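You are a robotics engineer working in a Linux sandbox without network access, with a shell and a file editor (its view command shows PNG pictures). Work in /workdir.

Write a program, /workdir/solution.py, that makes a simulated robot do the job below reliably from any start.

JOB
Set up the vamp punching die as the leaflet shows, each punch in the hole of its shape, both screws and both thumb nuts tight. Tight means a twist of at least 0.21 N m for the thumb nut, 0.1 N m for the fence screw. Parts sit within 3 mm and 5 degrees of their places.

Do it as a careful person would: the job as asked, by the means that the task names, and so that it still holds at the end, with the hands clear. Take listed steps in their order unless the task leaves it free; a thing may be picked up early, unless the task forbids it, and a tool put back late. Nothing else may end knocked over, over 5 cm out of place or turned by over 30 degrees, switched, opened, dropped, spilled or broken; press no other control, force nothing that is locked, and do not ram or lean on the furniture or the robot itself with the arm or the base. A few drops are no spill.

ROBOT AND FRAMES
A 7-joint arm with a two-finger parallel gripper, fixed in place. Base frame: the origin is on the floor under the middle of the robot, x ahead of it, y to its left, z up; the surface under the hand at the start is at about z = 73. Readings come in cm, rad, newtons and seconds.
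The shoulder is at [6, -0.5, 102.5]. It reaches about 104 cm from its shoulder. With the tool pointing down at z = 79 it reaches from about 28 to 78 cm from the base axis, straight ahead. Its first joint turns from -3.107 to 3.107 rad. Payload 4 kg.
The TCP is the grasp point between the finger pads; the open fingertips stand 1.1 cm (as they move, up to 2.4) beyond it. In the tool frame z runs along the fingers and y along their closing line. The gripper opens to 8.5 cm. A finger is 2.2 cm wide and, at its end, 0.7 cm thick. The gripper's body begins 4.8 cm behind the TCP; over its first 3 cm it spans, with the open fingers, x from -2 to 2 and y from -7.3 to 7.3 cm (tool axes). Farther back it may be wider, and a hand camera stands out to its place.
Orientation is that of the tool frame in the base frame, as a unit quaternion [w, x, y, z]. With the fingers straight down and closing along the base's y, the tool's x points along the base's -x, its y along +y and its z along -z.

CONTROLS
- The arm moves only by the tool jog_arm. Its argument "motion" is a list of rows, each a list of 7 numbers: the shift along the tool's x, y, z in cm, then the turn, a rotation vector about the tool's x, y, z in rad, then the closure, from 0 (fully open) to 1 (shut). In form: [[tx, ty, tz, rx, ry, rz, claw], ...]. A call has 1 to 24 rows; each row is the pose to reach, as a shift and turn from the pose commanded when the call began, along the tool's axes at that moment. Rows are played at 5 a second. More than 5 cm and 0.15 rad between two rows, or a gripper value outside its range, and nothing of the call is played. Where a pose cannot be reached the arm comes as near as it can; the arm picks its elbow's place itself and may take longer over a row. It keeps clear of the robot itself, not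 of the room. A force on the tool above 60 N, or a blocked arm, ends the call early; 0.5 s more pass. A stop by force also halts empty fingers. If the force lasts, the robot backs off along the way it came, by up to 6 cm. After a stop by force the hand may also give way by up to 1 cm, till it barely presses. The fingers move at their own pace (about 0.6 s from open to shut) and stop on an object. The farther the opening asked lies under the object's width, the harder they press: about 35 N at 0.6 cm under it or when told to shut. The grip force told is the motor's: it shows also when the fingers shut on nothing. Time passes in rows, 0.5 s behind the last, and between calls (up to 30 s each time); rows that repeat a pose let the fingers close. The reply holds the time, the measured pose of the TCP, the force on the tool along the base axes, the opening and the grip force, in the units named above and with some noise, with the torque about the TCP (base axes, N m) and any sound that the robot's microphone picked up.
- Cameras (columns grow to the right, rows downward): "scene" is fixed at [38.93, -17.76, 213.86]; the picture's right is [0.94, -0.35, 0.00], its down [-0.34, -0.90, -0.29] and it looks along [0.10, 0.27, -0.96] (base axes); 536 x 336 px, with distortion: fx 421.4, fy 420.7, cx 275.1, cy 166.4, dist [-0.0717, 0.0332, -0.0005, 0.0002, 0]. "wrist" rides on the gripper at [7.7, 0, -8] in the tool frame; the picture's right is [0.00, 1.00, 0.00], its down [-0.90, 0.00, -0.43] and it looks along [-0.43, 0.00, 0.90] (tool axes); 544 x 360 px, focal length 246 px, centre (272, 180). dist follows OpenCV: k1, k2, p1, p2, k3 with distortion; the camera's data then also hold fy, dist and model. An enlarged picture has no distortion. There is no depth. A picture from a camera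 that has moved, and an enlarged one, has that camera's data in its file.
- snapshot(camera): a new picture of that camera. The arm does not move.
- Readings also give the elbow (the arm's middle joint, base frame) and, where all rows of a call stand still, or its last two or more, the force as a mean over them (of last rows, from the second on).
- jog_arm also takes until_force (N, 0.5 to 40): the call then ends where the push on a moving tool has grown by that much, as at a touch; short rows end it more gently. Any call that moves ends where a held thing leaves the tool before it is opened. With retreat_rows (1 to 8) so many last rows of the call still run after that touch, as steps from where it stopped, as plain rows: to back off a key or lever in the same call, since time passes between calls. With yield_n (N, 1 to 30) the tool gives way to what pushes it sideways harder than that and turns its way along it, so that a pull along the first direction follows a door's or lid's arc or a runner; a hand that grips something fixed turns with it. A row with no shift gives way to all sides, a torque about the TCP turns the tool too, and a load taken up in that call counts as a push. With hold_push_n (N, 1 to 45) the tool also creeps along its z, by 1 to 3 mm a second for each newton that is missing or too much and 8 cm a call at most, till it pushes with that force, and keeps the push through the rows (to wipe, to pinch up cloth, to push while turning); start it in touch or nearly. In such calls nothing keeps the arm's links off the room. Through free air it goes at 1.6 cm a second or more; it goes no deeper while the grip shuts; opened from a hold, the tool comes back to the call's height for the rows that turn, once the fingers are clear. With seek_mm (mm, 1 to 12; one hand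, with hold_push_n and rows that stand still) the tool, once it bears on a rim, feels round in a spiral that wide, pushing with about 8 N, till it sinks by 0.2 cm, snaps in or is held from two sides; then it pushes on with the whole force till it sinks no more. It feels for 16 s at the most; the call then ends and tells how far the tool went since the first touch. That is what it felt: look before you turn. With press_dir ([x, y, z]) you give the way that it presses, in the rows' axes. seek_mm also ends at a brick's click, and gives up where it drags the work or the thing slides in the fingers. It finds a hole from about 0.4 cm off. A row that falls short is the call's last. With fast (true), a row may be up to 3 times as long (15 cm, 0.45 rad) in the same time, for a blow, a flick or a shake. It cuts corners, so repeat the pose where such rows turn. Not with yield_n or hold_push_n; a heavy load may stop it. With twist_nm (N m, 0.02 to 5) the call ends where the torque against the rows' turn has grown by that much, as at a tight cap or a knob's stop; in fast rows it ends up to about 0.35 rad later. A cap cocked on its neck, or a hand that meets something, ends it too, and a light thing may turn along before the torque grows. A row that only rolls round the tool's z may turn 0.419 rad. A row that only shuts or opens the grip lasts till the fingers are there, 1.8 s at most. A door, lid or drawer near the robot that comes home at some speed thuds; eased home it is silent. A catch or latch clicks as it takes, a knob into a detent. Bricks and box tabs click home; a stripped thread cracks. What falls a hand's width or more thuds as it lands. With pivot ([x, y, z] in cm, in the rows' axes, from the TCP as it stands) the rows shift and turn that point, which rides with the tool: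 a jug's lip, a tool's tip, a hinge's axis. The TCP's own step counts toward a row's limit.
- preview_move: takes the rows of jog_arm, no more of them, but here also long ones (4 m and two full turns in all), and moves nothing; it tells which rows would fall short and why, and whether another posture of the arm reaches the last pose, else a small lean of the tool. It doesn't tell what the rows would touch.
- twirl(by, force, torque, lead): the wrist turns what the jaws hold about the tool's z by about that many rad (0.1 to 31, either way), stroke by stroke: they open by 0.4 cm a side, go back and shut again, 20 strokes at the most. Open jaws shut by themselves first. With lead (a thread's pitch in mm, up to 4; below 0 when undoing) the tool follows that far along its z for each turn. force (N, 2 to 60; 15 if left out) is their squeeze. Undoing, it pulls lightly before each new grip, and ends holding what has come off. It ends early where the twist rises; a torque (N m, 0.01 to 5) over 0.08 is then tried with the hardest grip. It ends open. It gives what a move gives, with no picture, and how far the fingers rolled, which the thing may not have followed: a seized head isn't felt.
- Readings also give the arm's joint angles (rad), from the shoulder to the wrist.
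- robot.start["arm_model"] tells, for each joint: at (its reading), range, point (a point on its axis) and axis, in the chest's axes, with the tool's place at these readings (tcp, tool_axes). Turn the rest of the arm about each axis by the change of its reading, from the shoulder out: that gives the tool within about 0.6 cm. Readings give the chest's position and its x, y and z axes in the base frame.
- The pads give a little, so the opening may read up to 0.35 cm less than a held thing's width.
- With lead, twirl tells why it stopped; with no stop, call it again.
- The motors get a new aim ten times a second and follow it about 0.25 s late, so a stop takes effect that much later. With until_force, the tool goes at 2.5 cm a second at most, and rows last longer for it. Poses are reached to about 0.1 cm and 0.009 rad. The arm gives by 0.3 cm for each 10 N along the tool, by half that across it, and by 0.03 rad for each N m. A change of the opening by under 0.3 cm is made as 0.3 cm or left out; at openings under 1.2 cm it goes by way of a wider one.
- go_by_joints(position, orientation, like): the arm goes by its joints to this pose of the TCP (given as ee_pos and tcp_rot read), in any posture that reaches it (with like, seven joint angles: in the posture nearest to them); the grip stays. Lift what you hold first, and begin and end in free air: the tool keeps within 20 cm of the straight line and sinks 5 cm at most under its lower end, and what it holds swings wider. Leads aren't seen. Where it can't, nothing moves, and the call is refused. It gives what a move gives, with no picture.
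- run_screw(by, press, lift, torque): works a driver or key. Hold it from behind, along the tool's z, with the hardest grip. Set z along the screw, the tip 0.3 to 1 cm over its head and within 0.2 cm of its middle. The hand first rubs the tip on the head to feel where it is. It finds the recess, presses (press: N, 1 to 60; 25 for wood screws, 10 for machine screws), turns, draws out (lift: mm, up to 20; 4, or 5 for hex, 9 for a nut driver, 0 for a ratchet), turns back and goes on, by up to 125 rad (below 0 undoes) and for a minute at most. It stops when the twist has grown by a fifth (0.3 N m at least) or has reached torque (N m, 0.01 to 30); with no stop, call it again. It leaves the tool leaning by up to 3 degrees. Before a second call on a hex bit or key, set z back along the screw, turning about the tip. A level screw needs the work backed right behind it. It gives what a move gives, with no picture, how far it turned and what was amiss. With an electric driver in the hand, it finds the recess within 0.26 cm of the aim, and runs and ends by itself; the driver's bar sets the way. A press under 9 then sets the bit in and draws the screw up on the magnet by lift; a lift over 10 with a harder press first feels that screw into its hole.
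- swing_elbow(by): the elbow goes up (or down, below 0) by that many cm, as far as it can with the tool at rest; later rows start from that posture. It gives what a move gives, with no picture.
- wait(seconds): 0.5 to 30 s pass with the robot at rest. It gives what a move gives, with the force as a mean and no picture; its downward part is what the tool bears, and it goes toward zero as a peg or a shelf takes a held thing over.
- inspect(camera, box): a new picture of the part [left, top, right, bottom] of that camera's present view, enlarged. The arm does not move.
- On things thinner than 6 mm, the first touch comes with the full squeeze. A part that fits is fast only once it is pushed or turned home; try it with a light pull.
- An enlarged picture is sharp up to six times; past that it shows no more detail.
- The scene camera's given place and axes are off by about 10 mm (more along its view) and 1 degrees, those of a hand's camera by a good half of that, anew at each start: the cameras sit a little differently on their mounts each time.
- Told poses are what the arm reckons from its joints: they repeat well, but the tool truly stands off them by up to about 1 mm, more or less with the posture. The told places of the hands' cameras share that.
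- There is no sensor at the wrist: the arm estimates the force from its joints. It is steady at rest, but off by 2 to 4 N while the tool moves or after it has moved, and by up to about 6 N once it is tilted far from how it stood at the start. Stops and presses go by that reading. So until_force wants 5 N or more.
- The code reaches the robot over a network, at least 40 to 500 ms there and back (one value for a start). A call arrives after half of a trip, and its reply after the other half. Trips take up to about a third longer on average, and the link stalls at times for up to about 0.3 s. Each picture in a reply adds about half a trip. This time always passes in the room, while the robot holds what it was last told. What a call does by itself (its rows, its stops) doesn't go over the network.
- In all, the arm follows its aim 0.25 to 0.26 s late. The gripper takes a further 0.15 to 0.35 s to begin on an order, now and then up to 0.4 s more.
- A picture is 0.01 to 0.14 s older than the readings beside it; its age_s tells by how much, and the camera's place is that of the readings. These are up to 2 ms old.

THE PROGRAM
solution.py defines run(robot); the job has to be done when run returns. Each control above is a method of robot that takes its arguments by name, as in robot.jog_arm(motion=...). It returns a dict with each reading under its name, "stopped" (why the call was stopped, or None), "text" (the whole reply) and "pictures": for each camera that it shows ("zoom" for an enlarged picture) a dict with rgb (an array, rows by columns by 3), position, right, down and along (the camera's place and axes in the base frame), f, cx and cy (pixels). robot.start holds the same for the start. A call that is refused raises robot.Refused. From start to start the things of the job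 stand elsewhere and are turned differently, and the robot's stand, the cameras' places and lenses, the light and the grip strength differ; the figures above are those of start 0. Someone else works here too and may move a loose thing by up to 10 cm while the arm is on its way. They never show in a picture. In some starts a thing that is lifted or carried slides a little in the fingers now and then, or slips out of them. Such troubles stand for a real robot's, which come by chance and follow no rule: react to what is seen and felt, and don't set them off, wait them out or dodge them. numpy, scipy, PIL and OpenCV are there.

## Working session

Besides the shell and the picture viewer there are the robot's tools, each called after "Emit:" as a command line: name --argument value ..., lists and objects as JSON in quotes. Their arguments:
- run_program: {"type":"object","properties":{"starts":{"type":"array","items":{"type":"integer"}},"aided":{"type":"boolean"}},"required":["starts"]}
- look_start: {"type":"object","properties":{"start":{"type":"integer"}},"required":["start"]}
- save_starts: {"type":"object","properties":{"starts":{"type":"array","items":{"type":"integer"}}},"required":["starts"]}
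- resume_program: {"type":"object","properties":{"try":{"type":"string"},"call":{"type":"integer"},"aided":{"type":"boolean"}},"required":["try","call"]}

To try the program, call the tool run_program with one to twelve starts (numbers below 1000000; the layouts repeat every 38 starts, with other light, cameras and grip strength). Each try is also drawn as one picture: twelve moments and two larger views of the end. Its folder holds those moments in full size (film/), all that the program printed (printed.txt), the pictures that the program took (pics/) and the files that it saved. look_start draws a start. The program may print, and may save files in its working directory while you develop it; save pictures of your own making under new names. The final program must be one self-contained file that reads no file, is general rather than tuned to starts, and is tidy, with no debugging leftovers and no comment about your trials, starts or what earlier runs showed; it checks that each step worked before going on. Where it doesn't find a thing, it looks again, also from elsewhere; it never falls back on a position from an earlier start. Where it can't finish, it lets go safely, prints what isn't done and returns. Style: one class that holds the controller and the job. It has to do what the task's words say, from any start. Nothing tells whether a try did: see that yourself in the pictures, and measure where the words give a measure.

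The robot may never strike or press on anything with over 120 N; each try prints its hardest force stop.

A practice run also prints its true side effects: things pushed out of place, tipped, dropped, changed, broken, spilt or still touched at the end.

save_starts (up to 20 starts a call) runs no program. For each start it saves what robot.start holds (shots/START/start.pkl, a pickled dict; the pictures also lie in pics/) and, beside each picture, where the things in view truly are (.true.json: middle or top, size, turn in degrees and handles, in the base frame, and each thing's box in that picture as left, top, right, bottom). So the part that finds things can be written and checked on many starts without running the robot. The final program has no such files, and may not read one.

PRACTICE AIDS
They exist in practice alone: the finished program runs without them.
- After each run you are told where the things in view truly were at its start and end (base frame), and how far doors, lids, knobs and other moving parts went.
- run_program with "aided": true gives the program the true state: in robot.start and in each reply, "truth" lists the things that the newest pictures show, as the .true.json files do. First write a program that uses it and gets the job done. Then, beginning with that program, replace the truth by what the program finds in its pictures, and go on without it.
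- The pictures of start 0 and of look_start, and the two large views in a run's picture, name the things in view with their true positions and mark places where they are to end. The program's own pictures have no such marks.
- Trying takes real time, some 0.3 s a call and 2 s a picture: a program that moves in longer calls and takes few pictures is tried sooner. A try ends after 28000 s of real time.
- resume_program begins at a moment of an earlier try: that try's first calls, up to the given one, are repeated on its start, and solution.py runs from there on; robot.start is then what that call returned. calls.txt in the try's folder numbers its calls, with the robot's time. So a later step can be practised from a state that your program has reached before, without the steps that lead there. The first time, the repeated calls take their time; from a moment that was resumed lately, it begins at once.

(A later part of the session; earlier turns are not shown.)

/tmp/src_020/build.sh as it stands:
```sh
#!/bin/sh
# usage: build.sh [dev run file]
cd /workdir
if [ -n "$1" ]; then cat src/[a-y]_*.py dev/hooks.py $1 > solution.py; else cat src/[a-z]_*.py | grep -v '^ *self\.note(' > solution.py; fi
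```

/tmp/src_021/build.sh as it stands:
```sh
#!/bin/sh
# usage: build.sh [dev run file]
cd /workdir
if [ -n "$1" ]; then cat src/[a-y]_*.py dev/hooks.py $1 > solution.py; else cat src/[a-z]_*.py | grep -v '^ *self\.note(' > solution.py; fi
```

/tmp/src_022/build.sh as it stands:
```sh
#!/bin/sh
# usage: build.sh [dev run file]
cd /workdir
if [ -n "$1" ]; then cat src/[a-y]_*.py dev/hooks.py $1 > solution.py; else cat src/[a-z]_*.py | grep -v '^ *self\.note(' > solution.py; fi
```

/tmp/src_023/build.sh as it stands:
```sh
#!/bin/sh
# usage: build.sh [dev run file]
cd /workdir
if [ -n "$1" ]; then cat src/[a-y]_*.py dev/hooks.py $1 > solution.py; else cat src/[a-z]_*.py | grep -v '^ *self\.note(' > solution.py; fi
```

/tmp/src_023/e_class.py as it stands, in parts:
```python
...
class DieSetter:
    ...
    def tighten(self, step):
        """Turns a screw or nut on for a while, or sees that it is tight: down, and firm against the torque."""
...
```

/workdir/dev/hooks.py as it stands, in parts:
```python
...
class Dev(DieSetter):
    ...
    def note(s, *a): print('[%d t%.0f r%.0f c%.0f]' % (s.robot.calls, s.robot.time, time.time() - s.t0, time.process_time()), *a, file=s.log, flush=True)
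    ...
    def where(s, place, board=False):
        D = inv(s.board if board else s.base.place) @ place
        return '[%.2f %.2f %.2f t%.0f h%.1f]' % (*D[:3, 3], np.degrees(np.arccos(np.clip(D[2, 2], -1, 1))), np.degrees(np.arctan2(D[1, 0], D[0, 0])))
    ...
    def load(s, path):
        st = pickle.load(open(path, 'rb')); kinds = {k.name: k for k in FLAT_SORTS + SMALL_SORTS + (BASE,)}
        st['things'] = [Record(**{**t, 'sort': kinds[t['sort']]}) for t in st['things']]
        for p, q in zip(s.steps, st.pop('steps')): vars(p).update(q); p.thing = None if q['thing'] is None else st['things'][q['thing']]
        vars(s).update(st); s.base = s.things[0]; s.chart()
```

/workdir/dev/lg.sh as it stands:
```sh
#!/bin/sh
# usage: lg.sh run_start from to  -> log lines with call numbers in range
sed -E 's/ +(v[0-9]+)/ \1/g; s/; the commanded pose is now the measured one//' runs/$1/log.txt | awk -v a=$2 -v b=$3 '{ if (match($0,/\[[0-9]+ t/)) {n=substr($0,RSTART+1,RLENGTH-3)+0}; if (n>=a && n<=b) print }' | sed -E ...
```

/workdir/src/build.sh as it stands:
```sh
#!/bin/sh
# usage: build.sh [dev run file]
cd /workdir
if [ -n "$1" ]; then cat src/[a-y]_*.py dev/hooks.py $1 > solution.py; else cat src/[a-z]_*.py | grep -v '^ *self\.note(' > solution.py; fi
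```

View /workdir/m0.png

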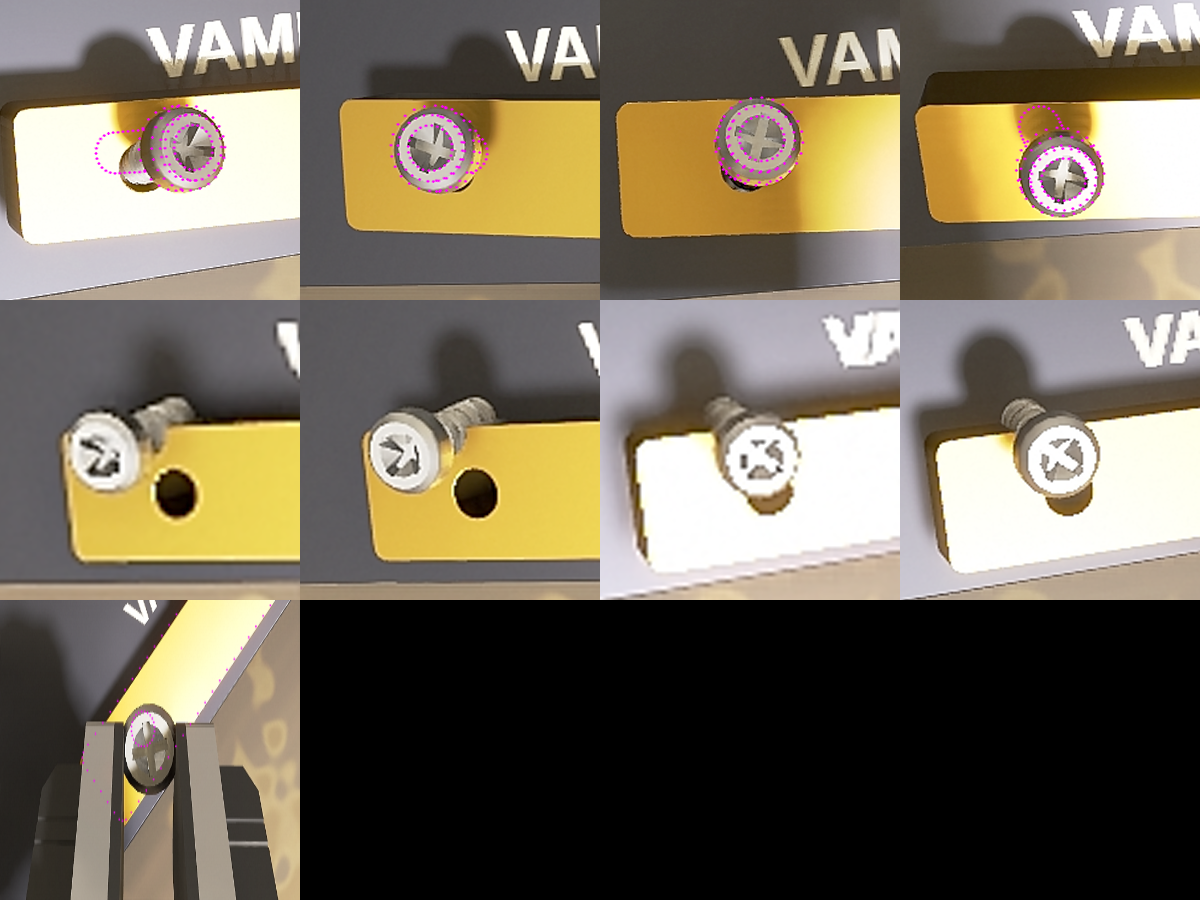

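```bash
cd /workdir; sed -n '214,218p' runs/023_start12/calls.txt | cut -c1-120; grep -o 'STATE i1.*' runs/023_start12/log.txt; cat > dev/run_x.py <<'EOF'
import traceback
def run(robot):
    s = Dev(robot); s.load('/workdir/runs/023_start12/state_i1.pkl'); step = s.steps[1]
    try:
        for k in range(4):
            step.tries += 1; s.tighten(step); s.note('after', step.firm, step.tight, step.thing.seated, s.where(step.thing.place))
            if step.tight: break
    except Exception: s.note(traceback.format_exc())
EOF
src/build.sh dev/run_x.py
```

```text
214 430.9 s jog_arm
215 430.9 s inspect
216 431.0 s inspect
217 436.5 s jog_arm
218 436.6 s inspect
STATE i1 call 216
```

Emit:
resume_program --try "023_start12" --call 214

```text
start 12: the program ran to its end; ended at 758 s after 58 calls; force stops 0; side effects: none; picture: runs/024_start12/film.png
truly, at the start (base frame, cm): nylon pad middle [43.1, 60.8, 74.4], turned -45.0 degrees; brass fence middle [45.6, 32.2, 74.4], turned -45.0 degrees; guide plate middle [34.7, 56.6, 74.4], turned -45.0 degrees; strike plate middle [28.3, 50.2, 75.1], turned -45.0 degrees; round punch middle [67.2, 19.9, 75.7], turned -153.0 degrees; round punch middle [64.6, 25.2, 75.7], turned 7.0 degrees; diamond punch middle [72.2, 16.3, 75.7], turned 88.0 degrees; diamond punch middle [65.8, 13.6, 75.7], turned 177.0 degrees; slot punch middle [57.6, 17.9, 74.5], turned -61.0 degrees; slot punch middle [71.2, 4.3, 74.5], turned 30.0 degrees; large punch middle [63.4, 17.9, 75.7], turned 97.0 degrees; rubber spring middle [68.3, 39.4, 75.1], turned 143.0 degrees; bronze bush middle [79.1, 28.8, 74.6], turned -120.0 degrees; rubber spring middle [37.9, 38.3, 75.1], turned 149.0 degrees; bronze bush middle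 [80.5, 10.3, 74.6], turned -59.0 degrees; thumb nut middle [52.0, 22.4, 74.7], turned 170.0 degrees
truly, at the end (base frame, cm): nylon pad middle [43.1, 60.8, 74.4], turned -45.0 degrees; brass fence middle [50.1, 36.7, 76.0], turned -43.0 degrees; guide plate middle [34.7, 56.6, 74.4], turned -45.0 degrees; strike plate middle [28.3, 50.2, 75.1], turned -45.0 degrees; round punch middle [67.2, 19.9, 75.7], turned -153.0 degrees; round punch middle [64.6, 25.2, 75.7], turned 7.0 degrees; diamond punch middle [72.2, 16.3, 75.7], turned 88.0 degrees; diamond punch middle [65.8, 13.6, 75.7], turned 177.0 degrees; slot punch middle [57.6, 17.9, 74.5], turned -61.0 degrees; slot punch middle [71.2, 4.3, 74.5], turned 30.0 degrees; large punch middle [63.4, 17.9, 75.7], turned 97.0 degrees; rubber spring middle [68.3, 39.4, 75.1], turned 143.0 degrees; bronze bush middle [79.1, 28.8, 74.6], turned -120.0 degrees; rubber spring middle [37.9, 38.3, 75.1], turned 149.0 degrees; bronze bush middle [80.5, 10.3, 74.6], turned -59.0 degrees; thumb nut middle [52.0, 22.4, 74.7], turned 170.0 degrees
```

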